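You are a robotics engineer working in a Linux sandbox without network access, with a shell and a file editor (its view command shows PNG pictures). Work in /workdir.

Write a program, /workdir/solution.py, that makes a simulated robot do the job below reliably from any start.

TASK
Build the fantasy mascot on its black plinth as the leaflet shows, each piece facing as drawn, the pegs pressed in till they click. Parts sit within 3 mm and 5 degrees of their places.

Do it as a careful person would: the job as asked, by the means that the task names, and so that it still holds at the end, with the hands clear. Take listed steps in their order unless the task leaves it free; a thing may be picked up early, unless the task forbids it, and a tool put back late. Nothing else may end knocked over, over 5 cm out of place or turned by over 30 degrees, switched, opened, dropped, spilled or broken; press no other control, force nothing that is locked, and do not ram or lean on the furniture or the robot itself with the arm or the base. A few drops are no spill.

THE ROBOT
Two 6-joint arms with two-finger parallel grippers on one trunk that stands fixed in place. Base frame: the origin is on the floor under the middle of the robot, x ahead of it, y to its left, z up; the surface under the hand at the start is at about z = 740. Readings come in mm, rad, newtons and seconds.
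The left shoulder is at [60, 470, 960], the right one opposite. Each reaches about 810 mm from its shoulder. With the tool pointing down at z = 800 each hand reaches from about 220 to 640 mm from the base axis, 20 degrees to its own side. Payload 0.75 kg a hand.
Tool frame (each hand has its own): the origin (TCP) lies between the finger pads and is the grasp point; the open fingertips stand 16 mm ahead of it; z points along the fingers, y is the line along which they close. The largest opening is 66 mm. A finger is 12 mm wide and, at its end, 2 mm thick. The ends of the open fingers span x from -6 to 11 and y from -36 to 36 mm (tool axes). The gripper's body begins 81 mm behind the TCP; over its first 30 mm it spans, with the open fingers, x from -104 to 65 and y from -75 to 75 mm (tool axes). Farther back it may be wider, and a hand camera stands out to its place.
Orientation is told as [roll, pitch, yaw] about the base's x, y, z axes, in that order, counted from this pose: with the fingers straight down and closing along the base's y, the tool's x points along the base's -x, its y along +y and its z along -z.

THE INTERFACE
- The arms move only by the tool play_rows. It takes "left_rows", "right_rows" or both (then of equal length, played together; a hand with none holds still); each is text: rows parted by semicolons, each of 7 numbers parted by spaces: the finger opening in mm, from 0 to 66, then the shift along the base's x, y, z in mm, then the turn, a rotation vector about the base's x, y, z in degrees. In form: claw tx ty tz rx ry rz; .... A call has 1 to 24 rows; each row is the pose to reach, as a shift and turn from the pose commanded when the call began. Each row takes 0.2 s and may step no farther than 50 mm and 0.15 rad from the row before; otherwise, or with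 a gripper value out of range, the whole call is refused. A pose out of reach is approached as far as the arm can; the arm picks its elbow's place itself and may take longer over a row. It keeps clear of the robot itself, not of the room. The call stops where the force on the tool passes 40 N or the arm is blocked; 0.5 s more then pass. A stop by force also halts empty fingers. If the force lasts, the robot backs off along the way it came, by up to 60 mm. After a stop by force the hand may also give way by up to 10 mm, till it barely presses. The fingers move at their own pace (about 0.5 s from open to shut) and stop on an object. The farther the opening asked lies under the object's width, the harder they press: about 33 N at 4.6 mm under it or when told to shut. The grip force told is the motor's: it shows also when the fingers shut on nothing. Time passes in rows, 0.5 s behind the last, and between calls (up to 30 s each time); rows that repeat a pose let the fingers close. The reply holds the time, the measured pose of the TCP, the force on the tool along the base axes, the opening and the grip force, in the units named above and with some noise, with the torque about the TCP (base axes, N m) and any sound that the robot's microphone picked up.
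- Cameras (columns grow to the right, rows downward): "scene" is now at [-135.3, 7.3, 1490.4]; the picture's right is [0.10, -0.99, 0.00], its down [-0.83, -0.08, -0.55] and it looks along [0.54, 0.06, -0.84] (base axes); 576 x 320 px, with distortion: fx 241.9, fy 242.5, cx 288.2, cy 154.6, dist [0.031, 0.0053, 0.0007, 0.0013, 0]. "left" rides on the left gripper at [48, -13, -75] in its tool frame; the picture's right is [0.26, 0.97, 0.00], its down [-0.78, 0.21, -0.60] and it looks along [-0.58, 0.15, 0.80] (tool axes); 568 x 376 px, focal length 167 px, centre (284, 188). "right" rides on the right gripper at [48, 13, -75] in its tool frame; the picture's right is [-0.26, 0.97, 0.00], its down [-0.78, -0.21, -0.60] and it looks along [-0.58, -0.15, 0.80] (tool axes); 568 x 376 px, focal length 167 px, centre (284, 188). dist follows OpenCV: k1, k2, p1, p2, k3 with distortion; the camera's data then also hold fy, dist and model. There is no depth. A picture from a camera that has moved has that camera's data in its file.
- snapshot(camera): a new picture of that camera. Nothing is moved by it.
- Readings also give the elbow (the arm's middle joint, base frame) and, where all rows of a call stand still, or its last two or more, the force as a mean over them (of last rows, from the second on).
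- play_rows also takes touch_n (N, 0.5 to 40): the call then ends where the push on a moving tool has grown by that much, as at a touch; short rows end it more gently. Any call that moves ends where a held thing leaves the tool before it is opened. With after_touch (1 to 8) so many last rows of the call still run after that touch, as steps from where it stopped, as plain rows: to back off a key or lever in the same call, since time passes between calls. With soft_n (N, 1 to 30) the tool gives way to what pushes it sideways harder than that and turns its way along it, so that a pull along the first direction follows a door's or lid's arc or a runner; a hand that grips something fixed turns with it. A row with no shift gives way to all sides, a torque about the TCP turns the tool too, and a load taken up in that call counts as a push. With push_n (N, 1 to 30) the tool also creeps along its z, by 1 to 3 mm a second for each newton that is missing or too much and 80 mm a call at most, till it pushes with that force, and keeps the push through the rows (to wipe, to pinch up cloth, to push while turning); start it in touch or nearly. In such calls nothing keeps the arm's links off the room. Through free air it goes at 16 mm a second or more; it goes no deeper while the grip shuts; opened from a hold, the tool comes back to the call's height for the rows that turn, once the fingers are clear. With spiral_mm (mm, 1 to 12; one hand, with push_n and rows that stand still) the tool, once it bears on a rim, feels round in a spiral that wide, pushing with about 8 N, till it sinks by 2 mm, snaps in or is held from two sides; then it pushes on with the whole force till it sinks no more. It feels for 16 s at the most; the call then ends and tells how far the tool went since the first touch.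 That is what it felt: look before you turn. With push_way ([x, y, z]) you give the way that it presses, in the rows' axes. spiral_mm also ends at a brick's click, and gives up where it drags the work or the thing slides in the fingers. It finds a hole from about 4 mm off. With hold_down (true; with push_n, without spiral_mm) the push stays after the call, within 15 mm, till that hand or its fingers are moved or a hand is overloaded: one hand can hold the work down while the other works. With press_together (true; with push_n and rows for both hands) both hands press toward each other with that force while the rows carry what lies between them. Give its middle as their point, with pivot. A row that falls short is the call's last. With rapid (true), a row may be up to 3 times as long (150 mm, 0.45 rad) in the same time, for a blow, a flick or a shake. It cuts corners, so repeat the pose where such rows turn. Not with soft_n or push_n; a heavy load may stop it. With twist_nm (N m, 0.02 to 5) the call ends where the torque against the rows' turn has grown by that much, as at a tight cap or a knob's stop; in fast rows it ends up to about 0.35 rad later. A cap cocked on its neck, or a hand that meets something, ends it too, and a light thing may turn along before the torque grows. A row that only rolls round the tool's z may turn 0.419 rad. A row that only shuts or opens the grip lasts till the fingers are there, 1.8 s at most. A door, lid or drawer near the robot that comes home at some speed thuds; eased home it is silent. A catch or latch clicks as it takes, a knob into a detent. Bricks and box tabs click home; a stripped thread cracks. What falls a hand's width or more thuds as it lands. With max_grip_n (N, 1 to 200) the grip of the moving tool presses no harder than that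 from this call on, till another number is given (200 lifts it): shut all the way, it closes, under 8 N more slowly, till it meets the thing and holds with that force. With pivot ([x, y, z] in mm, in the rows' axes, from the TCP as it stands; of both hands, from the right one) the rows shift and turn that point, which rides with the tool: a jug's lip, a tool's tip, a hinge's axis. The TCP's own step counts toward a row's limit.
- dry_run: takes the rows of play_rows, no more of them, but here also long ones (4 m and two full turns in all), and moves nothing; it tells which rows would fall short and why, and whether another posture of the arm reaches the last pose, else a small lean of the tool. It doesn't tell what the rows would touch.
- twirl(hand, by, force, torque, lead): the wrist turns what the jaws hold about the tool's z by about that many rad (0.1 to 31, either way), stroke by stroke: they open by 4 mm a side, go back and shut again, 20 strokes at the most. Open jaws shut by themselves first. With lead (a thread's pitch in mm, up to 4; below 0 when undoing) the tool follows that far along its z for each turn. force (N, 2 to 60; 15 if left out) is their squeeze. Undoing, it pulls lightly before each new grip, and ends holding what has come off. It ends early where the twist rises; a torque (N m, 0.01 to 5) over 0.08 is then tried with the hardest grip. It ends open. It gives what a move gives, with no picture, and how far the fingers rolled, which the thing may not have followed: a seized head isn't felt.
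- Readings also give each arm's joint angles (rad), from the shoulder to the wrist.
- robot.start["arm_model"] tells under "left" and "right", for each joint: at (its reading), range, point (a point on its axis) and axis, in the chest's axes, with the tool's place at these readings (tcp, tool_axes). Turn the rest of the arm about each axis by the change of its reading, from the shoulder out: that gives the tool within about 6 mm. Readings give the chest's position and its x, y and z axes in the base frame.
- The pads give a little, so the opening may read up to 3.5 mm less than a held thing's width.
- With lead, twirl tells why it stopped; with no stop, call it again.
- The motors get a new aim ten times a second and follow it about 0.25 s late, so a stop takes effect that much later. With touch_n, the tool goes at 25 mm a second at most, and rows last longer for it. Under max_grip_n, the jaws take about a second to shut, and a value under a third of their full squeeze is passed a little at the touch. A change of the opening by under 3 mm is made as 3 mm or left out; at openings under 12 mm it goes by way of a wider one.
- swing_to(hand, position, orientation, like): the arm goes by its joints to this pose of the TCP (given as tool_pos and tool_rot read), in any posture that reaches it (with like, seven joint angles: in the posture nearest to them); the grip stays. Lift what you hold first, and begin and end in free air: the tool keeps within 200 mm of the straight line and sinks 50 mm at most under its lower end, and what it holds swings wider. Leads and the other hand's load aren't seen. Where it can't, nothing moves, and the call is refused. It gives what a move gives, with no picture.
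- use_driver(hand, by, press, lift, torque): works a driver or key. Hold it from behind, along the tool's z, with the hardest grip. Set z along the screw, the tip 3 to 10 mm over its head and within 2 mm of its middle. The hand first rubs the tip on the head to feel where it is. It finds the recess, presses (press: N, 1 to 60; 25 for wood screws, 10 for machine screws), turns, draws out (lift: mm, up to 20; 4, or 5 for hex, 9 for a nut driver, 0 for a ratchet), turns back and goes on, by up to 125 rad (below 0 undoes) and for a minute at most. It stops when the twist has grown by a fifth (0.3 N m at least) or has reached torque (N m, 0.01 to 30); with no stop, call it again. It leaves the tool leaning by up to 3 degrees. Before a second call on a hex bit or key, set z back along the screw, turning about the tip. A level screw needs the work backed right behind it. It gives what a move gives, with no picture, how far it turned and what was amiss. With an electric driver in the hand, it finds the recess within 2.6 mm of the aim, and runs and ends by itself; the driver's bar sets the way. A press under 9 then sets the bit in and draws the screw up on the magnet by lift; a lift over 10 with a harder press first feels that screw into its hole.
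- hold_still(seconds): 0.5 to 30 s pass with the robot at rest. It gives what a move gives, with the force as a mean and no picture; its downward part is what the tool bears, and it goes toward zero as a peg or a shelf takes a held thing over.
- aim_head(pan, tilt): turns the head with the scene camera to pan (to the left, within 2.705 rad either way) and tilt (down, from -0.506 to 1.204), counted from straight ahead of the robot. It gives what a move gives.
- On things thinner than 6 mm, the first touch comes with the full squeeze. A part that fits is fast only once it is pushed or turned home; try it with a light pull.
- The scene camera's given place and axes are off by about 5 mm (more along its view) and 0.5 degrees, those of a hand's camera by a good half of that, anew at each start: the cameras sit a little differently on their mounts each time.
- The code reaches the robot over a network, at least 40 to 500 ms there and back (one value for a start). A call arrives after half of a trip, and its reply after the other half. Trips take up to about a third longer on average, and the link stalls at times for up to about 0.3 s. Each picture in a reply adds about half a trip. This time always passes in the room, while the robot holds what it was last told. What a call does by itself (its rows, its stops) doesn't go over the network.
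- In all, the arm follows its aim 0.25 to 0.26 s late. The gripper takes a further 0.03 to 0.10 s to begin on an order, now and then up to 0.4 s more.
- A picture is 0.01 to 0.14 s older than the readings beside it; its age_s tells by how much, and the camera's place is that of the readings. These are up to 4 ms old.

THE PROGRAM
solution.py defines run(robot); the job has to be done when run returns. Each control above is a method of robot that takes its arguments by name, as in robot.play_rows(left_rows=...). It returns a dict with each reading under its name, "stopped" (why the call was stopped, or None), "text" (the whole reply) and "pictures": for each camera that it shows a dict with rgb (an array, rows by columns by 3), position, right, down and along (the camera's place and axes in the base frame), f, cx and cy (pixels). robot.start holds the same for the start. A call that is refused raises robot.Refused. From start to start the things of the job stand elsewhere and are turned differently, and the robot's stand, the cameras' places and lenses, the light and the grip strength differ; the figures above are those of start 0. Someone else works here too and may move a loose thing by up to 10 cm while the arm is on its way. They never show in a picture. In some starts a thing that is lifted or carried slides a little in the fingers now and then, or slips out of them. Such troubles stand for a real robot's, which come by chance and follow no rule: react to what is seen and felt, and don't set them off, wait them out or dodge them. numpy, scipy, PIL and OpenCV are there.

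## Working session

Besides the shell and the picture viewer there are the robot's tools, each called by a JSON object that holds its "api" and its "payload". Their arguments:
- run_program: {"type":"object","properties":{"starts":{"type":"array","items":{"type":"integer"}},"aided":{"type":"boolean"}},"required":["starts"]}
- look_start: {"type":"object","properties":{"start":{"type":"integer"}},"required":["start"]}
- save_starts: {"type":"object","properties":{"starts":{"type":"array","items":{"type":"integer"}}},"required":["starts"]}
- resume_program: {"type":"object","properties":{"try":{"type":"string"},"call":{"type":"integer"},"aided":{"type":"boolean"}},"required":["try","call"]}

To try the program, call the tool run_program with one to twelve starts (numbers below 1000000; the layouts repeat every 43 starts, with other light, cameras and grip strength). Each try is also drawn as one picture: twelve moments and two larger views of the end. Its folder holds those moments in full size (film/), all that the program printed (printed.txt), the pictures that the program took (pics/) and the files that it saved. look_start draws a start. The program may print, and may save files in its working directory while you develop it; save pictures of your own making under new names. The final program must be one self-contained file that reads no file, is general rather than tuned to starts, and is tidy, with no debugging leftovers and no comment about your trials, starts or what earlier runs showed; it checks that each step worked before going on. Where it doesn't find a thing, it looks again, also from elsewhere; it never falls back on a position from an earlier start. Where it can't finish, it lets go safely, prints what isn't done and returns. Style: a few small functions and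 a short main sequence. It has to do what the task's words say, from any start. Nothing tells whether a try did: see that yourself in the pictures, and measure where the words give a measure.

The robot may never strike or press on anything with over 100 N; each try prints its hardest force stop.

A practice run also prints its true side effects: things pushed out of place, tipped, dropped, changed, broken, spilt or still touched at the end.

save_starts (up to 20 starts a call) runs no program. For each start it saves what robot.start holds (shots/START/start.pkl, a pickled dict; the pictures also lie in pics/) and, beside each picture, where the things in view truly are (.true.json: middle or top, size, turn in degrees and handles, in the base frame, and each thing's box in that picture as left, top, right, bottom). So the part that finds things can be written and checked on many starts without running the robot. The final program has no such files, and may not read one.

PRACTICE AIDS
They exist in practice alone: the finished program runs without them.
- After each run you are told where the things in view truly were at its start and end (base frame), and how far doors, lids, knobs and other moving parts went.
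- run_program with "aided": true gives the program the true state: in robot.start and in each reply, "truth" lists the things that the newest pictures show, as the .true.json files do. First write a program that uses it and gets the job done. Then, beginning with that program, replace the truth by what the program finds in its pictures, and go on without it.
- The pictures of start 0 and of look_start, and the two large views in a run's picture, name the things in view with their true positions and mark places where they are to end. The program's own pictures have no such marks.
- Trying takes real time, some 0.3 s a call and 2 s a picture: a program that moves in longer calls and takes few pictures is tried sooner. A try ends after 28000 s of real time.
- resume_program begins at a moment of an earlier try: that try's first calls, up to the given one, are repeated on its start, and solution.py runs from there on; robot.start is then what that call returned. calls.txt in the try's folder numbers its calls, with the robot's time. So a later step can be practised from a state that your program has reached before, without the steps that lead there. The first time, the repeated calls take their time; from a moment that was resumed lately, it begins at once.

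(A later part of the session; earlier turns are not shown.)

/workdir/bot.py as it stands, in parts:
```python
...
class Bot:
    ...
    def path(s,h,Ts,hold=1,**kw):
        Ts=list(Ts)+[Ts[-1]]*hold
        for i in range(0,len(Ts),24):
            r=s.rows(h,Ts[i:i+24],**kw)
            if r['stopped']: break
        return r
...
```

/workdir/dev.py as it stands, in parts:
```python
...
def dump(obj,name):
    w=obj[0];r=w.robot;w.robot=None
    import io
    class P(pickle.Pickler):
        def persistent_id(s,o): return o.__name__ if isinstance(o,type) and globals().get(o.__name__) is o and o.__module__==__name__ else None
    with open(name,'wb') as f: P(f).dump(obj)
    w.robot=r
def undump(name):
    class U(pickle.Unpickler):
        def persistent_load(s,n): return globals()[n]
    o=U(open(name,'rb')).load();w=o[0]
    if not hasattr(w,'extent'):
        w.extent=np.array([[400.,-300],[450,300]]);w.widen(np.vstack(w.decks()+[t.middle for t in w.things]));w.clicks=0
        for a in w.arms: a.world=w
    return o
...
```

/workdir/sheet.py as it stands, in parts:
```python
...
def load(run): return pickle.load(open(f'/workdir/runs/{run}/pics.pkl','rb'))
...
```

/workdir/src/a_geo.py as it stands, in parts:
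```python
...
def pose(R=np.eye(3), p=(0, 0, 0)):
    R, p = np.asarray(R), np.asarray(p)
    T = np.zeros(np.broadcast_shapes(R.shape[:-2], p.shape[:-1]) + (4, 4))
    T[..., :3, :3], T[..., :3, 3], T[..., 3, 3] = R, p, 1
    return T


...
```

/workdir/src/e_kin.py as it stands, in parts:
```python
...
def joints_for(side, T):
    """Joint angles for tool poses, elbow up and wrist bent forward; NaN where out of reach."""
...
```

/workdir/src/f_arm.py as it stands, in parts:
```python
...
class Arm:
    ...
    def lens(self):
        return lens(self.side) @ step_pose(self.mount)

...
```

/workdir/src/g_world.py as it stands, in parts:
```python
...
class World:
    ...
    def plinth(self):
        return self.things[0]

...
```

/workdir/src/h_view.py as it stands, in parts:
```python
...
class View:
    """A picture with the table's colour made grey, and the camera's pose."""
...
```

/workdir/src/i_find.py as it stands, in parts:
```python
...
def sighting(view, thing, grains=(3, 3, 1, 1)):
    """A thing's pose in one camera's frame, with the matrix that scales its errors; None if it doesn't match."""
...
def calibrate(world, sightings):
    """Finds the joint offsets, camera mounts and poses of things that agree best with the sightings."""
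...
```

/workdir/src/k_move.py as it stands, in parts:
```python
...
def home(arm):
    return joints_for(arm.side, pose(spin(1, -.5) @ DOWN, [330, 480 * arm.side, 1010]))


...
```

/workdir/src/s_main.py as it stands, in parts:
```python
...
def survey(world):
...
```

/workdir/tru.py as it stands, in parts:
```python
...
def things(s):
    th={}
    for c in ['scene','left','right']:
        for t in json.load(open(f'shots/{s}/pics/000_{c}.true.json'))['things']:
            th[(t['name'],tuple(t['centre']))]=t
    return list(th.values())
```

```bash
cd /workdir; cat src/m_search.py src/d_compare.py; cat dev.py
```

```text
# ---------------------------------------------------------------- finding the pieces

PAINTS = ('purple', 'pink', 'yellow', 'orange', 'teal', 'green', 'red', 'blue')
STOCK = {'front leg': 2, 'hind leg': 2, 'spine': 5}
# Ground colour, size of its patch and kinds, in the order of the search.
SORTS = (('teal', 30, ['body']), ('green', 18, ['head']), ('pink', 18, ['left wing', 'right wing']),
         ('yellow', 14, ['neck']), ('orange', 14, ['hind leg']), ('pink', 14, ['tail']), ('purple', 14, ['front leg']),
         ('orange', 10, ['flame']), ('yellow', 8, ['spine']), ('blue', 10, ['left ear', 'right ear']),
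         ('red', 10, ['left horn', 'right horn']))


def lacking(world, kind):
    return STOCK.get(kind, 1) - sum(thing.kind == kind for thing in world.things)


def tint(colours):
    """Colours without their brightness."""
    colours = np.asarray(colours, np.float32)
    return colours / (colours.sum(-1, keepdims=True) + 20)


class Mask:
    """What a view shows of coloured things that are not yet accounted for."""

    def __init__(self, view):
        world = view.world
        self.view, self.front = view, view.front(world.things)
        self.open = self.front.copy()
        for thing in world.things[1:]:
            self.account_for(thing)
        painted = [box((-98, -70), (-17, 17), [0]), box((-70, -27), (-32, 32), [0]), box((16, 59), (-32, 32), [0])]
        eye = apply(inv(world.plinth.T), view.C[:3, 3])
        painted += [box([np.sign(eye[0]) * 105], (-57, 57), (2, -24))] * int(abs(eye[0]) > 105)
        painted += [box((-107, 107), [np.sign(eye[1]) * 55], (2, -24))] * int(abs(eye[1]) > 55)
        for corners in [apply(world.plinth.T, area) for area in painted] + [leaflet_corners(world.leaflet)]:
            view.fill(self.open, corners, 0)
        image = view.level(1)
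        mask = vivid(blur(image, .6))
        self.paint = shrink(grow(mask, 5), 5)
        self.paint[mask > 0] = norm(tint(image[mask > 0])[:, None] - tint([COLOUR[p] for p in PAINTS])).argmin(1) + 2

    def account_for(self, thing):
        depth = np.full_like(self.front, 1e4)
        self.view.cover(depth, thing)
        self.open[depth < 1e4] = 0
        np.minimum(self.front, depth, out=self.front)

    def shows(self, points):
        """Which points lie in the open, and the paint that shows there: 0 for none, 1 for a dull one."""
        uv, depth = self.view.project(points)
        h, w = self.open.shape
        u, v = np.moveaxis(np.clip(uv.round(), 0, [w - 1, h - 1]).astype(int), -1, 0)
        return (depth > 30) & (u % (w - 1) > 0) & (v % (h - 1) > 0) & (self.open[v, u] > depth - 3), self.paint[v, u]

    def maps(self):
        """The distance from the patches with its slope, and their tints."""
        patches, mask = np.minimum(self.paint, 1), (self.paint > 1).astype(np.float32)
        outside, inside = (cv2.distanceTransform(m, cv2.DIST_L2, 3) for m in (1 - patches, patches))
        gap = blur(outside - inside + patches - .5, .8)
        tints = tint(blur(self.view.level(1) * mask[..., None], 2) / (blur(mask, 2)[..., None] + .01))
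        return np.dstack([gap, *np.gradient(gap)[::-1]]).astype(np.float32), tints


def paint_shares(masks, points):
    """For points in the room, how well the views agree that they are coloured, and on which paint."""
    hits = np.zeros((len(points), len(PAINTS) + 2), np.float32)
    for mask in masks:
        rays = mask.view.C[:3, 3] - points
        i = np.flatnonzero(norm(rays) < np.minimum(420, 2 * rays[:, 2]))
        seen, paint = mask.shows(points[i])
        hits[i[seen], paint[seen]] += 1
    looks = hits.sum(1) + .3
    return (looks > 2) * (1 - (hits[:, 0] + .3) / looks), hits[:, 2:] / looks[:, None]


def find_clutter(world, masks):
    """Points that are coloured in nearly all views and that have support."""
    points, grid = [], table_grid(3., TABLE)
    heights = np.min([(grid @ planes[:, :3].T + planes[:, 3]).max(-1) for planes in world.blocks()], 0)
    support, decks = heights > 5, heights < 5
    for z in range(745, 860, 7):
        grid[..., 2] = z
        tested = support | decks if DECK < z < DECK + 15 else support & (~decks | (z > DECK))
        solid = np.zeros(grid.shape[:2], np.uint8)
        solid[tested] = paint_shares(masks, grid[tested])[0] > .6
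        points.append(grid[solid > 0])
        support = support if z < 750 else grow(solid, 7) > 0
    return np.vstack(points)


def densest(points, shares, size):
    """The middle of the strongest patch of about a size among weighted points, and its strength."""
    if not shares.any():
        return None, 0
    picks = points[RANDOM.choice(len(points), 150, p=shares / shares.sum())]
    for _ in range(3):
        pull = np.exp(-cdist(picks, points[shares > 0], 'sqeuclidean') / (2 * size ** 2)) * shares[shares > 0]
        picks = pull @ points[shares > 0] / (pull.sum(1, keepdims=True) + 1e-9)
    return picks[pull.sum(1).argmax()], pull.sum(1).max()


@lru_cache
def sketch(kind):
    """A few rings of points round a piece's middle, their normals and their mean tints."""
    part = part_of(kind)
    grid = skin(part, np.linspace(0, 1, 28)[:, None], np.linspace(0, part['repeats'], 25)[None] - part['repeats'] / 48)
    points, normals = (a.reshape(27, 24, 3)[[0, 3, 6, 9, 13, 17, 20, 23, 26], ::2].reshape(-1, 3) for a in facets(grid))
    fine, _, colours = cloud(kind, 1.5)
    near = cKDTree(fine).query(points, 40)[1]
    coloured = vivid(colours[None])[0][near][..., None]
    tints = tint((colours[near] * coloured).sum(1) / (coloured.sum(1) + .01))
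    return (points - middle_of(kind)).astype(np.float32), unit(normals).astype(np.float32), tints


@lru_cache
def hull_of(kind):
    points = cloud(kind, 4.)[0] - middle_of(kind)
    return points[ConvexHull(points).vertices]


@lru_cache
def rest_attitudes(kind):
    """Orientations in which a piece can lie or stand."""
    faces = ConvexHull(hull_of(kind)).equations
    ups = [UP]
    for down in faces[np.argsort(-faces[:, 3]), :3]:
        if len(ups) < 6 and max(np.array(ups) @ -down) < .8:
            ups.append(-down)
    lying = [Rotation.align_vectors([UP], [up])[0].as_matrix() for up in ups]
    return (spin(2, np.arange(16) * np.pi / 8)[:, None] @ np.array(lying)).reshape(-1, 3, 3)


def trace(kind, masks, maps, R, p, level):
    """How badly poses of a piece's middle match the coloured patches, and steps toward a better match."""
    points, normals, tints = sketch(kind)
    arms, normals = (a @ np.swapaxes(R, 1, 2).astype(np.float32) for a in (points, normals))
    costs, rows = 0, []
    for mask, (gaps, colours) in zip(masks, maps):
        C = mask.view.C.astype(np.float32)
        rays = arms + (p - C[:3, 3])[:, None].astype(np.float32)
        X = rays @ C[:3, :3]
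        facing = ((rays * normals).sum(2) < 0).reshape(-1, 9, 12)
        rim = (facing & ~(np.roll(facing, 1, 2) & np.roll(facing, -1, 2))).reshape(X.shape[:2])
        depth = np.maximum(X[..., 2:], 5)
        uv = (X[..., :2] / depth * mask.view.f + mask.view.centre - .5).astype(np.float32)
        gap, front, colour = (cv2.remap(a, uv, None, cv2.INTER_LINEAR) for a in (gaps, mask.open, colours))
        seen, slope, gap = front > X[..., 2] - 3, gap[..., 1:], gap[..., 0] * depth[..., 0] / mask.view.f
        gap = np.where(gap > 0, gap, np.minimum(gap + .7, 0) * rim)
        off = np.minimum(((colour - tints) ** 2).sum(2) * 120, 6) * facing.reshape(gap.shape)
        costs += np.where(seen, np.clip(gap, -4, 7) ** 2 + off, 6).mean(1) / len(masks)
        slope = np.dstack([slope, -(slope * X[..., :2] / depth).sum(2)]) @ C[:3, :3].T
        trust = seen * (rim | (gap > 0)) / np.sqrt(1 + (gap / np.where(gap > 0, 6, 3)) ** 2)
        rows.append(np.dstack([slope, np.cross(arms, slope), gap]) * trust[..., None])
    rows = np.concatenate(rows, 1).astype(np.float32)
    H = np.swapaxes(rows, 1, 2) @ rows
    damping = weight(.5, 1 / length_of(kind)) + np.diag([0, 0, 0, 1e9, 1e9, 0]) * level
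    return costs, -np.linalg.solve(H[:, :6, :6] + damping, H[:, :6, 6:])[..., 0]


def guesses(kind, masks, maps, place, level):
    """Poses of a piece near a place that match the patches; with level, only poses of rest."""
    R = rest_attitudes(kind) if level else np.r_[rest_attitudes(kind), Rotation.random(70, RANDOM).as_matrix()]
    p = place + RANDOM.normal(size=(len(R), 3)) * length_of(kind) * .04
    for breadth in (100, 100, 50, 30, 20, 12, 4) if level else (170, 170, 100, 70, 50, 40, 30, 25, 20, 8):
        lowest = p[:, 2] + (R[:, 2] @ hull_of(kind).T).min(1)
        p[:, 2] += np.clip(lowest, TABLE - 2, DECK + 2) - lowest
        costs, steps = trace(kind, masks, maps, R, p, level)
        order, best = np.argsort(costs), []
        while len(order) and len(best) < breadth:
            best.append(order[0])
            order = order[(R[order] * R[order[0]]).sum((1, 2)) < 1 + 2 * np.cos(.35)]
        R, p = turn(1.3 * steps[best, 3:]) @ R[best], p[best] + 1.3 * steps[best, :3]
    return pose(R, p - R @ middle_of(kind))[costs[best] < min(1.5 * costs.min() + 1.5, 8)]


def best_views(masks, place, count):
    """The masks that show a place best: unhidden, near and from different sides; and how near each one is worth."""
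    around = place + box((-20, 0, 20), (-20, 0, 20), (4, 14))
    rays = place - np.array([mask.view.C[:3, 3] for mask in masks])
    worth = np.array([mask.shows(around)[0].mean() ** 2 for mask in masks]) / norm(rays)
    chosen = {}
    while len(chosen) < count and worth.max() > 4e-4:
        chosen[masks[worth.argmax()]] = 1 / worth.max()
        worth = worth * np.minimum(norm(unit(rays) - unit(rays[worth.argmax()])) * 2.5, 1)
    return chosen


def stands_out(thing, masks):
    """Whether a piece rests on something and covers patches that nothing else accounts for."""
    points = apply(thing.T, sketch(thing.kind)[0] * .85 + middle_of(thing.kind))
    shares = [np.mean(np.logical_and(*mask.shows(points))) for mask in masks]
    thing.shares = np.round(shares, 2)  # DEV
    return TABLE - 6 < thing.points(4.)[:, 2].min() < DECK + 5 and max(shares) > .6


def twin(thing):
    """The mirrored kind of piece, lying as nearly as it can like this one."""
    side, name = thing.kind.split()
    flat = np.linalg.svd(sketch(thing.kind)[0], full_matrices=False)[2][2]
    mirror = pose(np.eye(3) - 2 * np.outer(flat, flat), 2 * flat * (flat @ middle_of(thing.kind)))
    return Thing(('left ' if side == 'right' else 'right ') + name, thing.T @ mirror @ np.diag([1, -1, 1, 1]))


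def identify(kinds, masks, place):
    """The piece of one of these kinds that best explains the patch at a place; None if none does."""
    views, fronts, maps = zip(*[(mask.view, mask.front, mask.maps()) for mask in masks])
    things = [Thing(kind, T) for kind in kinds for level in (True, False)
              for T in guesses(kind, masks, maps, place, level)]
    grain = 1 + length_of(kinds[0]) / 80
    for grains, kept in (([1.2] * 3, 3), ([1.2, 1, .8], 1), ([1.2, 1.2, 1, 1, .8, .8], 1)):
        misfits = np.array([fit([[thing]], views, [(10, .3)], grain * np.array(grains), (1.8, .006), fronts).misfit[0]
                            + (not stands_out(thing, masks)) for thing in things])
        say('   ', place.round(), [(things[i].kind, round(float(misfits[i]), 2)) for i in np.argsort(misfits)[:3]]) if kept == 1 else 0  # DEV
        things = [things[i] for i in np.argsort(misfits)[:kept] if misfits[i] < min(.85, misfits.min() + .25)]
        if len(things) == 1 and len(kinds) == 2 and len(grains) == 3:
            things.append(twin(things[0]))
    return things[0] if things and misfits.min() < .4 else None


def look_closely(world, masks, place, size, count=3):
    """Takes pictures of a place till there are enough near ones, and returns the best masks of it."""
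    near = 125 + 2.5 * size
    for _ in range(count):
        good = [mask for mask, worth in best_views(masks, place, count).items() if worth < 1.25 * near]
        if len(good) < count and world.robot:
            sights = [unit(place - mask.view.C[:3, 3]) for mask in good]
            view = look_at(world, world.arms, place, (near - 25, near), sights)
            masks += [Mask(view)] if view else []
    return list(best_views(masks, place, 4))


def take_stock(world, views):
    """Finds the pieces that the world lacks, the large ones first."""
    masks = [Mask(view) for view in views]
    world.clutter = find_clutter(world, masks)
    for paint, size, kinds in 2 * SORTS:
        tried = [np.zeros(3)]
        while any(lacking(world, kind) for kind in kinds) and len(tried) < 4 + STOCK.get(kinds[0], len(kinds)):
            solid, shares = paint_shares(masks, world.clutter)
            world.clutter, shares = world.clutter[solid > .5], shares[solid > .5, PAINTS.index(paint)]
            place, strength = densest(world.clutter, shares * (cdist(world.clutter, tried).min(1) > 1.5 * size), size)
            if strength < 2:
                break
            tried.append(place)
            chosen = look_closely(world, masks, place, size)
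            say(paint, round(strength, 1), np.round(list(best_views(masks, place, 4).values())))  # DEV
            thing = chosen and identify([kind for kind in kinds if lacking(world, kind)], chosen, place)
            if thing:
                world.things.append(thing)
                world.widen(thing.middle[None])
                world.clutter = world.clutter[cKDTree(thing.points()).query(world.clutter)[0] > 6]
                for mask in masks:
                    mask.account_for(thing)
# ---------------------------------------------------------------- comparing models with pictures


def blur(image, sigma):
    return cv2.GaussianBlur(image, (0, 0), sigma, borderType=cv2.BORDER_REPLICATE)


def grow(image, size):
    return cv2.dilate(image, np.ones((size, size)))


def shrink(image, size):
    return cv2.erode(image, np.ones((size, size)))


def splat(points, normals, f, centre, shape):
    """Sparse matrix that spreads the visible points over the pixels, and which points these are."""
    h, w = shape
    z = np.maximum(points[:, 2], 1)
    area = -np.einsum('ij,ij->i', points, normals) * f * f / z ** 3
    u, v = points[:, 0] / z * f + centre[0], points[:, 1] / z * f + centre[1]
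    i = np.flatnonzero((area > 0) & (z > 10) & (u > 0) & (u < w - 1) & (v > 0) & (v < h - 1))
    pixel = (v[i] + .5).astype(int) * w + (u[i] + .5).astype(int)
    nearest = np.full(h * w, 1e9, np.float32)
    np.minimum.at(nearest, pixel, z[i])
    i = i[z[i] < nearest[pixel] + 1.5 + 3 * z[i] / f]
    (a, u), (b, v) = np.modf(u[i]), np.modf(v[i])
    shares = np.stack([(1 - a) * (1 - b), a * (1 - b), (1 - a) * b, a * b], 1) * area[i, None]
    pixels = (v * w + u).astype(np.int32)[:, None] + np.array([0, 1, w, w + 1], np.int32)
    return csc_matrix((shares.ravel(), pixels.ravel(), np.arange(len(i) + 1) * 4), (h * w, len(i))), i


def render(model, points, normals, f, centre, shape):
    """Colours, cover, depth and normals of a model."""
    spread, i = splat(points, normals, f, centre, shape)
    sums = spread @ np.c_[model[2][i], unit(normals[i]), points[i, 2], np.ones(len(i), np.float32)]
    sums = sums.reshape(*shape, 8).astype(np.float32)
    cover = np.minimum(sums[..., 7], 1)
    cover[shrink((cover > .3).astype(np.uint8), 3) > 0] = 1
    means = sums[..., :6] / (sums[..., 7:] + 1e-6)
    depth = np.maximum(blur(sums[..., 6], 1.5) / (blur(sums[..., 7], 1.5) + 1e-9), 10)
    return means[..., :3] * cover[..., None], cover, depth, means[..., 3:]


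def shaded(colours, normals, seen, inside):
    """The model's colours, lit from the side that suits the picture."""
    terms = np.dstack([normals, np.ones(inside.shape, np.float32)])
    A = (colours[inside, :, None] * terms[inside, None]).reshape(-1, 4)
    ridge = np.diag([.01, .01, .01, 1e-6]) * (A[:, 3] @ A[:, 3] + 1)
    shade = terms @ np.linalg.solve(A.T @ A + ridge, A.T @ seen[inside].ravel()).astype(np.float32)
    return colours * np.maximum(shade / (np.median(shade[inside]) + 1e-3), .3)[..., None]


def backdrop(image, cover):
    """What lies behind a piece, carried in from the dull pixels round it."""
    top = image.max(2)
    trust = (grow(cover, 3) < .05) * (.01 + np.exp(-((top - image.min(2)) / (top + 10) / .35) ** 2))
    both = np.dstack([image * trust[..., None], trust]).astype(np.float32)
    both = blur(both, 1.5) + .01 * blur(both, 4)
    return both[..., :3] / (both[..., 3:] + 1e-12)


def light(colours, seen, trust):
    """The model's colours in the shading and the colour cast of the picture."""
    shade = blur((seen * colours).sum(2) * trust, 3) / (blur((colours ** 2).sum(2) * trust, 3) + 1e-3)
    inside = trust > .5
    usual = max(np.median(shade[inside]), .25)
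    lit = np.clip(shade, .4 * usual, 2 * usual)[..., None] * colours
    a, b = lit[inside], seen[inside]
    ridge = np.eye(3) * (a * a).sum() * .015
    return lit @ np.linalg.solve(a.T @ a + ridge, a.T @ b + ridge).astype(np.float32)


def pattern_match(expected, seen, inside):
    """Correlation of the fine pattern of two pictures within an area."""
    both = np.dstack([expected, seen, np.ones_like(inside)]) * inside[..., None]
    smooth = blur(both, 2.5)
    fine = (both - smooth * (inside / (smooth[..., 6] + 1e-3))[..., None]).reshape(-1, 7)
    a, b = fine[:, :3].ravel(), fine[:, 3:6].ravel()
    return a @ b / np.sqrt((a @ a) * (b @ b) + 1e-3)


def compare(view, front, model, T, scale, outline=True):
    """Normal equations for a step of the pose T (in the camera's frame), the misfit and the pixel count."""
    R, place = T[:3, :3].astype(np.float32), T[:3, 3].astype(np.float32)
    points = model[0] @ R.T + place
    image = view.level(scale)
    front = front[scale // 2::scale, scale // 2::scale]
    f, centre = view.f / scale, view.centre / scale - .5
    uv = points[::7, :2] / np.maximum(points[::7, 2:], 10) * f + centre
    low = np.maximum(uv.min(0).astype(int) - 6, 0)
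    high = np.minimum(uv.max(0).astype(int) + 7, image.shape[1::-1])
    if (high - low).min() < 10:
        return None
    window = np.s_[low[1]:high[1], low[0]:high[0]]
    image, front, centre = image[window], front[window], centre - low
    colours, cover, depth, normals = render(model, points, model[1] @ R.T, f, centre, front.shape)
    gaudy = grow(vivid(image) * (front < 1e4) * (cover < .3), 5) > 0
    free = (front > depth - 1.5) & (depth > 48) & (outline & ~gaudy | (shrink(cover, 3 if outline else 5) > .99))
    free[:3] = free[-3:] = free[:, :3] = free[:, -3:] = False
    if (cover * free > .9).sum() < 15:
        return None
    behind = backdrop(image, cover)
    colours = shaded(colours, normals, image, cover * free > .9)
    colours, cover, image = blur(colours, .7), blur(cover, .7), blur(image, .7)
    behind *= (1 - cover)[..., None]
    expected = light(colours, image - behind, cover * free) + behind
    level = blur(expected.mean(2), 2)[..., None] + 20
    residual = (image - expected) / level
    y, x = np.nonzero((cover > .03) & free)
    error = blur((residual ** 2).sum(2) * free, 1)[y, x]
    usual = np.median(error) + 2e-3
    trust = .35 / np.sqrt(usual + error / 3)
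    gx, gy = (cv2.Sobel(expected + image, -1, *d, ksize=1)[y, x] / 4 / level[y, x] for d in ((1, 0), (0, 1)))
    ray = np.c_[(x - centre[0]) / f, (y - centre[1]) / f, np.ones(len(x))]
    z = depth[y, x]
    slope = np.stack([gx, gy, -gx * ray[:, :1] - gy * ray[:, 1:2]], 2) * (f / z * trust)[:, None, None] @ R
    J = -np.concatenate([slope, np.cross(((ray * z[:, None] - place) @ R)[:, None], slope)], 2).reshape(-1, 6)
    r = (residual[y, x] * trust[:, None]).ravel()
    if getattr(view, 'hook', 0): return view.hook(locals())  # DEV
    inside = ((cover > .9) & free).astype(np.float32)
    return J.T @ J, J.T @ r, 1 - pattern_match(expected / level, image / level, inside), inside.sum()
import glob,pickle,sys,time,os
for _f in sorted(glob.glob(os.environ.get('SRC','/workdir/src')+'/[a-y]_*.py')): exec(compile(open(_f).read(),_f,'exec'))
def show(im,f='a'): cv2.imwrite(f'/workdir/v/{f}.png',np.ascontiguousarray(np.clip(im,0,255).astype(np.uint8)[...,::-1]))
def sheet(ims,n):
    ims=list(ims); ims+=[ims[0]*0]*(-len(ims)%n); return np.vstack([np.hstack(ims[i:i+n]) for i in range(0,len(ims),n)])
def crop(im,c,r,out):
    s=out/(2*r); M=np.array([[s,0,out/2-s*c[0]],[0,s,out/2-s*c[1]]]); return cv2.warpAffine(im,M,(out,out),flags=cv2.INTER_CUBIC)
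np.set_printoptions(precision=3,suppress=True,linewidth=170)
LOG=[];MOVES=[];VIEWS=[]
def say(*a):
    with open('say.txt','a') as f: print('[%.0f %.0f]'%(CLOCK[0],time.process_time()),*a,file=f)
CLOCK=[0,0]
def note_move(arm,way,still): MOVES.append((arm.name,np.array(way),arm.aim,arm.q,arm.offset,arm.trim,still,arm.load and arm.load.kind,CLOCK[0]))
_snapshot=snapshot
def snapshot(world,name):
    v=_snapshot(world,name);v.call=CLOCK[1];VIEWS.append(v);del VIEWS[:-40];return v
class Spy:
    def __init__(s,r): s.r=r;s.start=r.start;s.Refused=r.Refused
    def __getattr__(s,n):
        def call(**k):
            o=getattr(s.r,n)(**k);CLOCK[1]+=1
            if 't' in o: CLOCK[0]=o['t']
            odd=[l for l in o.get('text','').split('\n') if l and not l.startswith(('t:','left_','right_','chest','stops so far','head pan','left joints','right joints'))]
            odd=[l for l in odd if n!='snapshot' or 'heard' in l]
            if odd and n!='dry_run': say('   TEXT',CLOCK[1],n,odd)
            return o
        return call
def dump(obj,name):
    w=obj[0];r=w.robot;w.robot=None
    import io
    class P(pickle.Pickler):
        def persistent_id(s,o): return o.__name__ if isinstance(o,type) and globals().get(o.__name__) is o and o.__module__==__name__ else None
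    with open(name,'wb') as f: P(f).dump(obj)
    w.robot=r
def undump(name):
    class U(pickle.Unpickler):
        def persistent_load(s,n): return globals()[n]
    o=U(open(name,'rb')).load();w=o[0]
    if not hasattr(w,'extent'):
        w.extent=np.array([[400.,-300],[450,300]]);w.widen(np.vstack(w.decks()+[t.middle for t in w.things]));w.clicks=0
        for a in w.arms: a.world=w
    return o
NAME={'front leg':'front leg','big hind leg':'hind leg','ruffed neck':'neck','curved tail':'tail','tail flame':'flame','back spine':'spine','mascot head':'head','mascot body':'body','mascot plinth':'plinth'}
def describe(t):
    p=cloud(t.kind,2.)[0];c=apply(t.T,(p.min(0)+p.max(0))/2)
    return '%s %s yaw %.0f tilt %.0f low %.1f'%(t.kind,c.round(1),np.degrees(np.arctan2(t.T[1,0],t.T[0,0])),np.degrees(np.arccos(np.clip(t.T[2,2],-1,1))),t.points()[:,2].min())
def overlay(v,t,size=200,pad=1.):
    v.hook=lambda L:(L['image'],L['expected']*(.5+.5*L['free'][...,None]));o=compare(v,v.front([t]),cloud(t.kind,v.step(t,.6)),inv(v.C)@t.T,1,t.kind!='plinth');v.hook=None
    if o is None: return [np.zeros((size,size,3),np.uint8)]*2
    h,w=o[0].shape[:2];return [crop(np.clip(a*1.3,0,255).astype(np.uint8),(w/2,h/2),max(h,w)/2*pad,size) for a in o[:2]]
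def change(A,B):
    d=step_of(inv(A)@B);return '%s mm %s deg'%(d[:3].round(1),np.degrees(d[3:]).round(1))
def ncalls(run): return int([l for l in open(f'/workdir/runs/{run}/calls.txt') if l.strip()][-1].split()[0].strip(':.'))
def revive(path,robot):
    w=undump(path)[0];w.robot=Spy(robot)
    for a in w.arms: a.astray=False;a.note(robot.start)
    return w
def shots(views,things,name,size=260):
    ims=[]
    for v in views:
        ims.append(cv2.resize(v.image,(size*568//376,size)))
        for t in things: ims+=overlay(v,t,size)
    n=len(ims)//len(views);im=np.vstack([np.hstack(ims[i:i+n]) for i in range(0,len(ims),n)]);cv2.imwrite(name+'.png',np.ascontiguousarray(im[...,::-1]))
def topmap(w,s=1.):
    im=np.full((int(560*s),int(1300*s),3),200,np.uint8)
    P=lambda p:np.stack([(650-p[...,1])*s,(720-p[...,0])*s],-1).astype(np.int32)
    for d in w.decks(): cv2.fillConvexPoly(im,P(d),(150,130,100))
    cv2.polylines(im,[P(leaflet_corners(w.leaflet)[[0,1,5,4]])],True,(0,0,0))
    pts=np.vstack([t.points(1.) for t in w.things]);col=np.vstack([cloud(t.kind,1.)[2] for t in w.things]);o=np.argsort(pts[:,2])
    u=P(pts[o]);ok=(u>=0).all(1)&(u<im.shape[1::-1]).all(1);im[u[ok,1],u[ok,0]]=col[o][ok]
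    u=P(w.clutter);ok=(u>=0).all(1)&(u<im.shape[1::-1]).all(1);im[u[ok,1],u[ok,0]]=(255,0,0)
    return im
def tell(g): return 'cost %.1f at %s z %s y %s w %.0f p %.0f wedge %.2f'%(g.cost[0],apply(g.G[0],np.array([4,0,10.])).round(0),g.G[0,:3,2].round(2),g.G[0,:3,1].round(2),g.width[0],g.passage[0],g.wedge[0])
def report(w,thing,seat,missing):
    hosts=hosts_of(w,seat);keep=[t.T for t in [thing]+hosts]
    r=fit([[thing],hosts],both_views(w),[(2,.05),(2,.01)],(1.4,1,1,.7,.7))
    say('SEATED' if missing>=0 else 'NO SNAP %d'%missing,seat.kind,r.misfit,r.pixels,change(goal_of(w,seat),thing.T),(inv(hosts[0].T)@thing.T)[:3,3].round(1))
    for t,T in zip([thing]+hosts,keep): t.T=T
def underside(w,arm):
    t=arm.load;n=3000
    R=spin(2,RANDOM.uniform(-3.2,3.2,n))@turn(RANDOM.normal(size=(n,3))*(.3 if t.kind in('body','head') else 1))@arm.tool[:3,:3]
    T=pose(R,[400,60*arm.side,1040]);q=joints_for(arm.side,T);down=-(T@arm.grip)[:,:3,2]
    best=q[np.argmax(np.minimum(slack(q),.2)*10+down@[0,-arm.side*.8,0])]
    make_room(w,arm,best);travel(w,arm,best,still=True);o=arm.other;old=[];out=[]
    for k in range(4):
        q,sight=viewpoints(Obstacles(w,[],[arm]),o,apply(t.T,joint_of(t.kind)),(100,150),-1.3,30000)
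        c=-4*sight@t.T[:3,2]+sum(5*np.maximum(.5-norm(sight-s),0) for s in old);i=np.argmin(c);old.append(sight[i])
        travel(w,o,q[i],still=True);V=both_views(w);fit_load(arm,V);out.append((V,t.T))
    dump((w,out),'under_%s.pkl'%t.kind);travel(w,o,home(o))
def trouble_dump(w,e):
    import traceback
    say('TROUBLE',CLOCK[1],e,[f.name for f in traceback.extract_tb(e.__traceback__)]);dump((w,MOVES[-40:],VIEWS[-14:]),'trouble_%d.pkl'%CLOCK[1])
def full(robot):
    try: run(robot)
    finally:
        if VIEWS: dump((VIEWS[-1].world,MOVES,VIEWS),'state.pkl')
def dots(v,things,colour=(0,255,0)):
    im=np.clip(v.level(1)*1.3,0,255).astype(np.uint8).copy()
    for t in things:
        uv,z=v.project(t.points(3.)[::3]);u=uv.round().astype(int);ok=(z>10)&(u>=0).all(1)&(u<im.shape[1::-1]).all(1);im[u[ok,1],u[ok,0]]=colour
    return im
```

```bash
cd /workdir; cat src/e_kin.py; grep -n "chain(\|joints_for(\|jacobian(" src/*.py | wc -l; grep -n "\.side" src/*.py | grep -v "chain(\|joints_for(\|jacobian(" ; cat cases.py | head -40; cat ed.py; cat lg
```

```text
# ---------------------------------------------------------------- the arms' kinematics

SIDES = {'left': 1, 'right': -1}
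UPPER, FOREARM, HAND = np.array([59.55, 0, 300]), 300., 199.7
LOWEST = np.array([-2.9, -1.6, .42, -2.85, .28, -2.9])
HIGHEST = np.array([2.9, 1.18, 2.75, 2.85, 1.95, 2.9])


def spin(axis, angle):
    angle = np.asarray(angle, float)
    i, j = (axis + 1) % 3, (axis + 2) % 3
    R = np.zeros(angle.shape + (3, 3))
    R[..., axis, axis] = 1
    R[..., i, i] = R[..., j, j] = np.cos(angle)
    R[..., j, i], R[..., i, j] = np.sin(angle), -np.sin(angle)
    return R


def chain(side, q):
    """The tool's pose, and a point and the axis of each joint."""
    q = np.moveaxis(q, -1, 0)
    waist = spin(2, -side * q[0])
    upper = waist @ spin(1, q[1])
    fore = upper @ spin(1, q[2])
    rolled = fore @ spin(2, -side * q[3])
    R = rolled @ spin(1, q[4]) @ spin(2, -side * q[5])
    shoulder = np.broadcast_to([60., 470. * side, 960.], R.shape[:-1])
    elbow = shoulder + upper @ UPPER
    wrist = elbow + FOREARM * fore[..., 2]
    axes = -side * waist[..., 2], waist[..., 1], waist[..., 1], -side * fore[..., 2], rolled[..., 1], -side * R[..., 2]
    return pose(R, wrist + HAND * R[..., 2]), np.stack([shoulder, shoulder, elbow] + [wrist] * 3, -2), np.stack(axes, -2)


def jacobian(side, q, point):
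    """Shift of a point that rides with the tool, and the tool's turn, for each joint."""
    _, points, axes = chain(side, q)
    return np.vstack([np.cross(axes, point - points).T, axes.T])


def joints_for(side, T):
    """Joint angles for tool poses, elbow up and wrist bent forward; NaN where out of reach."""
    x, y, z = np.moveaxis(T[..., :3, 3] - HAND * T[..., :3, 2] - [60, 470 * side, 960], -1, 0)
    upper, kink = norm(UPPER), np.arctan2(UPPER[0], UPPER[2])
    cosine = (x * x + y * y + z * z - upper ** 2 - FOREARM ** 2) / (2 * upper * FOREARM)
    bend = np.arccos(np.where(np.abs(cosine) < 1, cosine, np.nan))
    waist = np.arctan2(y, x)
    lean = np.arctan2(np.hypot(x, y), z) - np.arctan2(FOREARM * np.sin(bend), upper + FOREARM * np.cos(bend)) - kink
    M = np.swapaxes(spin(2, waist) @ spin(1, lean + bend + kink), -1, -2) @ T[..., :3, :3]
    return np.stack([-side * waist, lean, bend + kink, -side * np.arctan2(M[..., 1, 2], M[..., 0, 2]),
                     np.arccos(np.clip(M[..., 2, 2], -1, 1)), -side * np.arctan2(M[..., 2, 1], -M[..., 2, 0])], -1)


def slack(q):
    """How far joint angles lie inside their working range."""
    return np.nan_to_num(np.minimum(q - LOWEST, HIGHEST - q).min(-1), nan=-1)


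def lens(side):
    """A hand camera's pose in the tool's frame."""
    return pose(spin(2, -side * .259) @ spin(1, -.640) @ spin(2, np.pi / 2), [48.5, -13 * side, -74.7])
35
src/f_arm.py:8:        self.world, self.name, self.side = world, name, SIDES[name]
src/f_arm.py:39:        return lens(self.side) @ step_pose(self.mount)
src/h_view.py:17:            self.arm.note_pose(self.C @ inv(lens(self.arm.side)))
src/k_move.py:63:                                        forearm_balls(arm.side, arm.q)])]
src/k_move.py:85:        gaps = self.gaps(np.concatenate([placed(T, balls), forearm_balls(arm.side, q)], -2), limit)
src/k_move.py:105:            steps = row_steps(arm.side, way, pace)
src/k_move.py:133:    return q - arm.offset + lead(arm.side, q, 0)
src/k_move.py:141:    aims = dense - arm.offset + lead(arm.side, dense, motion) + arm.trim
src/k_move.py:142:    return row_steps(arm.side, np.r_[[arm.aim], aims], pace)
src/k_move.py:221:        steps = np.r_[way[:1], row_steps(arm.side, way)]
src/k_move.py:233:    sight = R @ unit(np.array([-.1, .05 * arm.side, 1]))
src/l_survey.py:59:            R = spin(1, -tilt) @ DOWN @ spin(2, roll * arm.side)
src/o_plan.py:61:    rest = np.minimum(obstacles.gaps(forearm_balls(arm.side, q), 25), 4 * trunk_gap(arm, q)).min(0)
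src/p_hands.py:217:    reach = norm(places[:, :2] - [60, 470 * arm.side])
from dev import *
cases=[('017_start5','right horn',0),('017_start9','flame',0),('017_start9','right wing',0),('017_start29','right ear',0),('017_start17','left wing',0),('017_start19','hind leg',1),('039_start0','right wing',0)]
def case(run,kind,i):
    f=f'runs/{run}/survey.pkl'
    if not os.path.exists(f): f=glob.glob(f'runs/{run}/ck_survey*')[0]
    w=undump(f)[0];t=[t for t in w.things if t.kind==kind][i]
    for seat in SEATS:
        if seat.kind==kind: break
        u=[u for u in w.things if u.kind==seat.kind and not u.seated]
        if not u: u=[Thing(seat.kind,None)];w.things+=u;print("missing",seat.kind)
        u[0].T=goal_of(w,seat);u[0].seated=True
    return w,t,seat
def tmap(w,c,r=260,size=500,s=2.):
    im=np.full((700*2,1300*2,3),200,np.uint8)
    P=lambda p:np.stack([(650-p[...,1])*s,(850-p[...,0])*s],-1).astype(np.int32);Q=lambda p:tuple(map(int,P(p)))
    for d in w.decks(): cv2.fillConvexPoly(im,P(d),(150,130,100))
    L=leaflet_corners(w.leaflet);cv2.polylines(im,[P(L[[0,1,5,4]])],True,(0,0,0))
    pts=np.vstack([u.points(.7) for u in w.things]);col=np.vstack([cloud(u.kind,.7)[2] for u in w.things]);o=np.argsort(pts[:,2])
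    u=np.clip(P(pts[o]),0,[2597,1397]);im[u[:,1],u[:,0]]=col[o];im[u[:,1]+1,u[:,0]]=col[o];im[u[:,1],u[:,0]+1]=col[o]
    for p in w.clutter: cv2.circle(im,Q(p),2,(255,0,0),-1)
    for side in(1,-1):
        for R in(600,700): cv2.circle(im,Q(np.array([60,470*side])),int(R*s),(0,160,0))
    return crop(im,P(np.array(c)),r*s,size)
def sub(f,old,new,n=1):
    p='/workdir/src/'+f+'.py';s=open(p).read()
    assert s.count(old)>=1,('missing',f,old[:60])
    assert n==0 or s.count(old)==n,('count',f,s.count(old),old[:60])
    open(p,'w').write(s.replace(old,new))
def redef(f,name,new):
    import re
    p='/workdir/src/'+f+'.py';s=open(p).read()
    m=re.search(r'^def %s\(.*?(?=\n\n\n|\n*\Z)'%name,s,re.S|re.M);assert m,(f,name)
    open(p,'w').write(s[:m.start()]+new.strip('\n')+s[m.end():])
#!/bin/bash
# lg RUN t0 t1 [pattern] [max] [width]
P=${4:-"FOUND|PLAN|PRESSED|SEAT|CUT|TROUBLE|ANEW|POKE|DRAW"}
awk -v a=$2 -v b=$3 '{t=substr($1,2)+0} /^\[/ && t>=a && t<=b' runs/$1/say.txt | grep -E "$P" | sed -E 's/  +/ /g; s/ to plinth.*//; s/\[ /[/g' | cut -c1-${6:-150} | head -${5:-50}
```

```bash
cd /workdir; grep -h "calibration" runs/0{35,36,39,40,41}*/say.txt | cut -c1-220; grep -A7 "calibration" runs/041_start12/say.txt | cut -c1-200; ls runs | tail -15; du -sh runs; df -h . | tail -1
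```

```text
[73 5] calibration [1.6 1.1 0.9 1.  1.7 1.9 1.3 2.6 1.7 0.7 1.4 2.2 1.1 0.8] [(array([-0.007,  0.003, -0.002, -0.017,  0.043, -0.037]), array([-0.587,  0.153,  0.549,  0.004, -0.001,  0.   ])), (array([-0.006,  0.001, -0
[74 5] calibration [3.7 2.1 4.5 5.2 2.7 3.6 2.1 4.7 4.1 2.5 4.6 2.8 1.7 1.8] [(array([-0.029, -0.002,  0.004,  0.024,  0.002, -0.067]), array([ 2.173,  0.624,  0.708, -0.003,  0.004,  0.003])), (array([-0.057, -0.012,  0
[74 5] calibration [1.7 1.3 1.  0.9 1.8 1.8 1.4 2.3 1.6 1.1 1.4 2.3 1.  0.7] [(array([-0.007,  0.003, -0.003, -0.017,  0.043, -0.038]), array([-0.813, -0.161,  0.791,  0.005, -0.   ,  0.001])), (array([-0.007,  0.001, -0
[74 5] calibration [3.7 1.7 4.4 5.3 3.  3.5 2.  5.  3.7 3.  4.5 2.3 1.3 1.6] [(array([-0.028, -0.003,  0.006,  0.025,  0.002, -0.066]), array([ 2.214,  0.241,  0.78 , -0.004,  0.004,  0.003])), (array([-0.056, -0.012,  0
[74 6] calibration [1.6 1.  0.9 0.8 1.7 1.9 1.4 2.3 1.5 0.9 1.  2.3 1.  0.7] [(array([-0.007,  0.002, -0.001, -0.017,  0.043, -0.037]), array([-0.606,  0.093,  0.522,  0.004, -0.001,  0.   ])), (array([-0.006,  0.002, -0
[66 6] calibration [0.8 0.7 0.6 0.9 1.5 1.1 0.6 2.2 0.7 1.5 0.6 2.3 1.6 1.4] [(array([ 0.004,  0.01 , -0.002, -0.018,  0.025, -0.002]), array([2.614, 1.616, 2.165, 0.002, 0.006, 0.004])), (array([ 0.016,  0.004,  0.003, 
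[74 6] calibration [1.6 1.1 0.9 1.1 1.9 1.7 1.4 2.6 1.7 0.8 1.2 2.1 1.  0.8] [(array([-0.007,  0.002, -0.001, -0.017,  0.043, -0.037]), array([-0.838, -0.047,  0.69 ,  0.005, -0.   ,  0.001])), (array([-0.006,  0.001, -0
[75 6] calibration [3.8 1.8 4.4 5.4 2.8 3.6 2.1 4.8 4.  2.5 4.4 2.4 1.1 1.6] [(array([-0.028, -0.003,  0.005,  0.024,  0.002, -0.066]), array([ 2.255,  0.437,  0.727, -0.003,  0.003,  0.003])), (array([-0.057, -0.012,  0
[80 6] calibration [1.4 2.3 1.4 1.6 1.1 1.1 2.6 1.2 0.6 1.5 1.4 1.1 1.  0.4] [(array([ 0.011, -0.007,  0.002, -0.047,  0.032, -0.07 ]), array([ 0.798, -0.171,  0.725, -0.002,  0.002,  0.002])), (array([ 0.001, -0.01 , -0
[89 6] calibration [1.4 0.8 0.4 1.3 0.6 2.3 0.9 1.2 1.5 0.8 0.6 0.7 0.5 0.9] [(array([-0.018, -0.008,  0.005,  0.04 , -0.008,  0.013]), array([-0.67 ,  1.316, -3.62 ,  0.001, -0.005, -0.004])), (array([ 0.009, -0.003,  0
[70 6] calibration [0.7 0.9 1.5 0.8 1.5 2.5 1.2 1.4 0.8 1.1 0.7 0.6 1.4 1.3] [(array([ 0.001,  0.002, -0.002, -0.033,  0.016,  0.008]), array([-2.26 ,  0.279,  2.094, -0.002,  0.007,  0.005])), (array([ 0.008,  0.   , -0
[76 6] calibration [0.8 1.5 1.7 0.8 1.1 1.  2.9 2.  1.1 1.4 1.  0.6 0.5 1. ] [(array([ 0.028,  0.011, -0.012, -0.074, -0.027, -0.029]), array([ 0.908,  0.933, -1.558, -0.002,  0.004,  0.003])), (array([ 0.014,  0.007, -0
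[80 6] calibration [1.4 2.3 1.4 1.6 1.1 1.1 2.6 1.2 0.6 1.5 1.4 1.1 1.  0.4] [(array([ 0.011, -0.007,  0.002, -0.047,  0.032, -0.07 ]), array([ 0.798, -0.171,  0.725, -0.002,  0.002,  0.002])), (array
 [ -1.      0.003   0.002 -16.765]
 [  0.002   0.014   1.    766.843]
 [  0.      0.      0.      1.   ]]
[121 10] teal 2060.6 [194. 209. 211. 277.]
[121 11]     [388. 164. 780.] [('body', 0.05), ('body', 0.05)]
[121 11]     [388. 164. 780.] [('body', 0.05)]
[133 12] green 629.7 [158. 163. 169. 373.]
035_start0
035_start19
036_start0
036_start19
037_start0
038_start0
039_start0
039_start32
040_start0
040_start19
041_start12
041_start17
041_start21
041_start5
042_start21
4.5G	runs
/dev/vda        252G  6.5G   75G   8% /
```

```bash
cd /workdir; ls runs/040_start19/pics | head -12; cat runs/040_start19/pics/$(ls runs/040_start19/pics | grep json | sed -n 6p) | head -c 600; echo; ls runs/040_start19/*.pkl | head -3; for r in 017_start5 017_start9 017_start19 017_start29 017_start32 039_start0 039_start32 016_start8 016_start39; do ls runs/$r/pics | wc -l; done; python3 - <<'E'
import pickle
for s in (0,12,19,32):
    d=pickle.load(open(f'/workdir/shots/{s}/start.pkl','rb'))
    print(s,d['chest position'],d['chest axes'])
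    if s in(0,19): print(d['arm_model']['left'])
E
```

```text
000_left.json
000_left.png
000_right.json
000_right.png
000_scene.json
000_scene.png
006_scene.json
006_scene.png
010_left.json
010_left.png
012_left.json
012_left.png
{"position": [277.7, 79.0, 997.9], "right": [0.1133, -0.9315, 0.3455], "down": [-0.9892, -0.1383, -0.0486], "along": [0.093, -0.3364, -0.9371], "f": 167.1, "cx": 284.0, "cy": 188.0, "age_s": 0.018}
runs/040_start19/trouble_265.pkl
runs/040_start19/trouble_435.pkl
runs/040_start19/trouble_681.pkl
200
194
190
190
176
682
1186
208
270
0 [-0.0, -0.1, 959.9] [[1.0, -0.0002, 0.0], [0.0002, 1.0, 0.0], [0.0, 0.0, 1.0]]
{'at': [1.05872, 0.29077, 0.0, 1.20602, 0.00017, 1.66173, 1.05348], 'range': [[-3.05433, 3.05433], [-1.81514, 1.22173], [0.0, 0.0], [0.03491, 3.10669], [-3.05433, 3.05433], [-1.8326, 2.19911], [-3.05433, 3.05433]], 'point': [[60.0, 470.0, -48.0], [60.0, 470.0, 0.0], [60.0, 470.0, 0.0], [130.1, 345.3, 270.3], [227.9, 171.4, 285.1], [276.7, 84.5, 292.5], [275.8, 86.0, 187.8]], 'axis': [[0.0, 0.0, -1.0], [0.8717, 0.4901, 0.0], [0.0, 0.0, 0.0], [0.8717, 0.4901, 0.0], [-0.4887, 0.8693, -0.0739], [0.8717, 0.49, -0.0002], [0.0086, -0.0147, 0.9999]], 'slides': [False, False, False, False, False, False, False], 'tcp': [275.1, 87.4, 92.8], 'tool_axes': [[-1.0, 0.0043, 0.0078], [0.0045, 0.9999, 0.0147], [-0.0078, 0.0147, -0.9999]]}
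12 [-0.2, -0.1, 960.1] [[1.0, -0.0002, 0.0], [0.0002, 1.0, 0.0], [0.0, 0.0, 1.0]]
19 [0.0, -0.1, 959.9] [[1.0, -0.0002, 0.0], [0.0002, 1.0, 0.0], [0.0, 0.0, 1.0]]
{'at': [0.75276, 0.30334, 0.0, 1.43012, 0.00122, 1.42436, 0.74875], 'range': [[-3.05433, 3.05433], [-1.81514, 1.22173], [0.0, 0.0], [0.03491, 3.10669], [-3.05433, 3.05433], [-1.8326, 2.19911], [-3.05433, 3.05433]], 'point': [[60.0, 470.0, -48.0], [60.0, 470.0, 0.0], [60.0, 470.0, 0.0], [166.9, 369.9, 268.5], [310.9, 235.0, 236.1], [382.9, 167.5, 219.9], [381.6, 168.6, 115.2]], 'axis': [[0.0, 0.0, -1.0], [0.6836, 0.7298, 0.0], [0.0, 0.0, 0.0], [0.6836, 0.7298, 0.0], [-0.7202, 0.6746, 0.162], [0.6835, 0.73, -0.0013], [0.0127, -0.0102, 0.9999]], 'slides': [False, False, False, False, False, False, False], 'tcp': [380.5, 169.5, 20.2], 'tool_axes': [[-0.9999, 0.0029, 0.012], [0.003, 0.9999, 0.0102], [-0.012, 0.0102, -0.9999]]}
32 [-0.1, 0.1, 960.0] [[1.0, -0.0002, 0.0], [0.0002, 1.0, 0.0], [0.0, 0.0, 1.0]]
```

```bash
cd /workdir; cat > tcal.py <<'E'
from dev import *
import json
def sightings_of(run):
    f=(glob.glob(f'runs/{run}/survey.pkl')+glob.glob(f'runs/{run}/ck_survey*')+sorted(glob.glob(f'runs/{run}/trouble*')))[0]
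    w=undump(f)[0];w.things=w.things[:1];S=[]
    for a in w.arms: a.load=None;a.opening=66.;a.reading=home(a)
    for j in sorted(glob.glob(f'runs/{run}/pics/*.json'),key=lambda j:int(os.path.basename(j).split('_')[0]))[3:]:
        name=os.path.basename(j).split('_')[1][:-5]
        if name=='scene': continue
        d=json.load(open(j));d['rgb']=cv2.imread(j[:-4]+'png')[...,::-1].copy()
        arm=w.arms[name=='right'];R=np.array([d[k] for k in('right','down','along')]).T
        arm.reading=joints_for(arm.side,pose(R,d['position'])@inv(lens(arm.side)));arm.other.reading=home(arm.other)
        v=View(w,name,d);s=sighting(v,w.plinth,(3.5,3.5,1,1,1))
        if s: S.append(s)
        if len(S)==14: break
    return w,S
if __name__=='__main__':
  for run in sys.argv[1:]:
    w,S=sightings_of(run);print(run,len(S),calibrate(w,S).round(1),w.plinth.T[2].round(4));dump((w,S),f'runs/{run}/cal.pkl')
E
timeout 500 python3 tcal.py 036_start19 039_start0 039_start32 041_start12 041_start17 041_start21 041_start5 017_start9 017_start29 016_start8 016_start39
```

```text
036_start19 14 [3.7 2.1 4.3 5.5 3.2 3.6 2.  4.9 3.5 2.5 4.4 2.4 1.2 1.7] [  0.      0.001   1.    760.45 ]
039_start0 14 [1.4 1.1 0.9 0.8 1.6 1.9 1.3 2.2 1.5 0.9 1.  2.2 1.  0.7] [ -0.002   0.001   1.    762.463]
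039_start32 14 [0.9 0.8 0.6 0.9 1.5 1.  0.7 1.2 1.8 0.9 1.7 0.7 2.3 1.5] [  0.001  -0.001   1.    760.372]
041_start12 14 [1.9 2.4 2.5 1.2 1.4 0.8 1.2 2.3 1.3 0.6 1.4 1.4 1.3 1.2] [  0.001   0.015   1.    767.501]
041_start17 14 [1.3 0.9 0.6 1.3 0.6 2.1 1.  1.  0.3 0.7 1.6 0.9 0.8 0.4] [ -0.001   0.002   1.    763.003]
041_start21 14 [1.  0.7 1.  1.5 0.7 1.6 2.5 1.3 1.1 1.1 1.1 0.5 0.7 1.1] [ -0.      0.004   1.    762.866]
041_start5 14 [1.5 1.1 1.2 1.  2.  0.8 1.5 1.  3.  1.  1.3 1.5 1.1 0.7] [ -0.     -0.004   1.    761.503]
017_start9 14 [2.  0.8 1.4 1.2 1.8 1.7 1.4 2.  1.8 2.5 2.2 1.3 2.8 0.8] [ -0.003  -0.004   1.    760.403]
017_start29 14 [0.7 0.3 0.8 0.7 0.6 0.3 0.6 1.  0.8 1.3 0.8 1.1 1.1 0.4] [ -0.002   0.002   1.    762.704]
016_start8 14 [2.9 1.3 2.5 2.4 1.3 0.7 2.7 2.3 2.  3.2 1.5 1.8 1.3 1.5] [  0.004  -0.002   1.    760.934]
016_start39 14 [2.1 1.2 1.1 1.1 1.7 0.9 1.9 1.5 4.  4.  2.3 2.5 2.3 4.7] [  0.001   0.004   1.    763.255]
```

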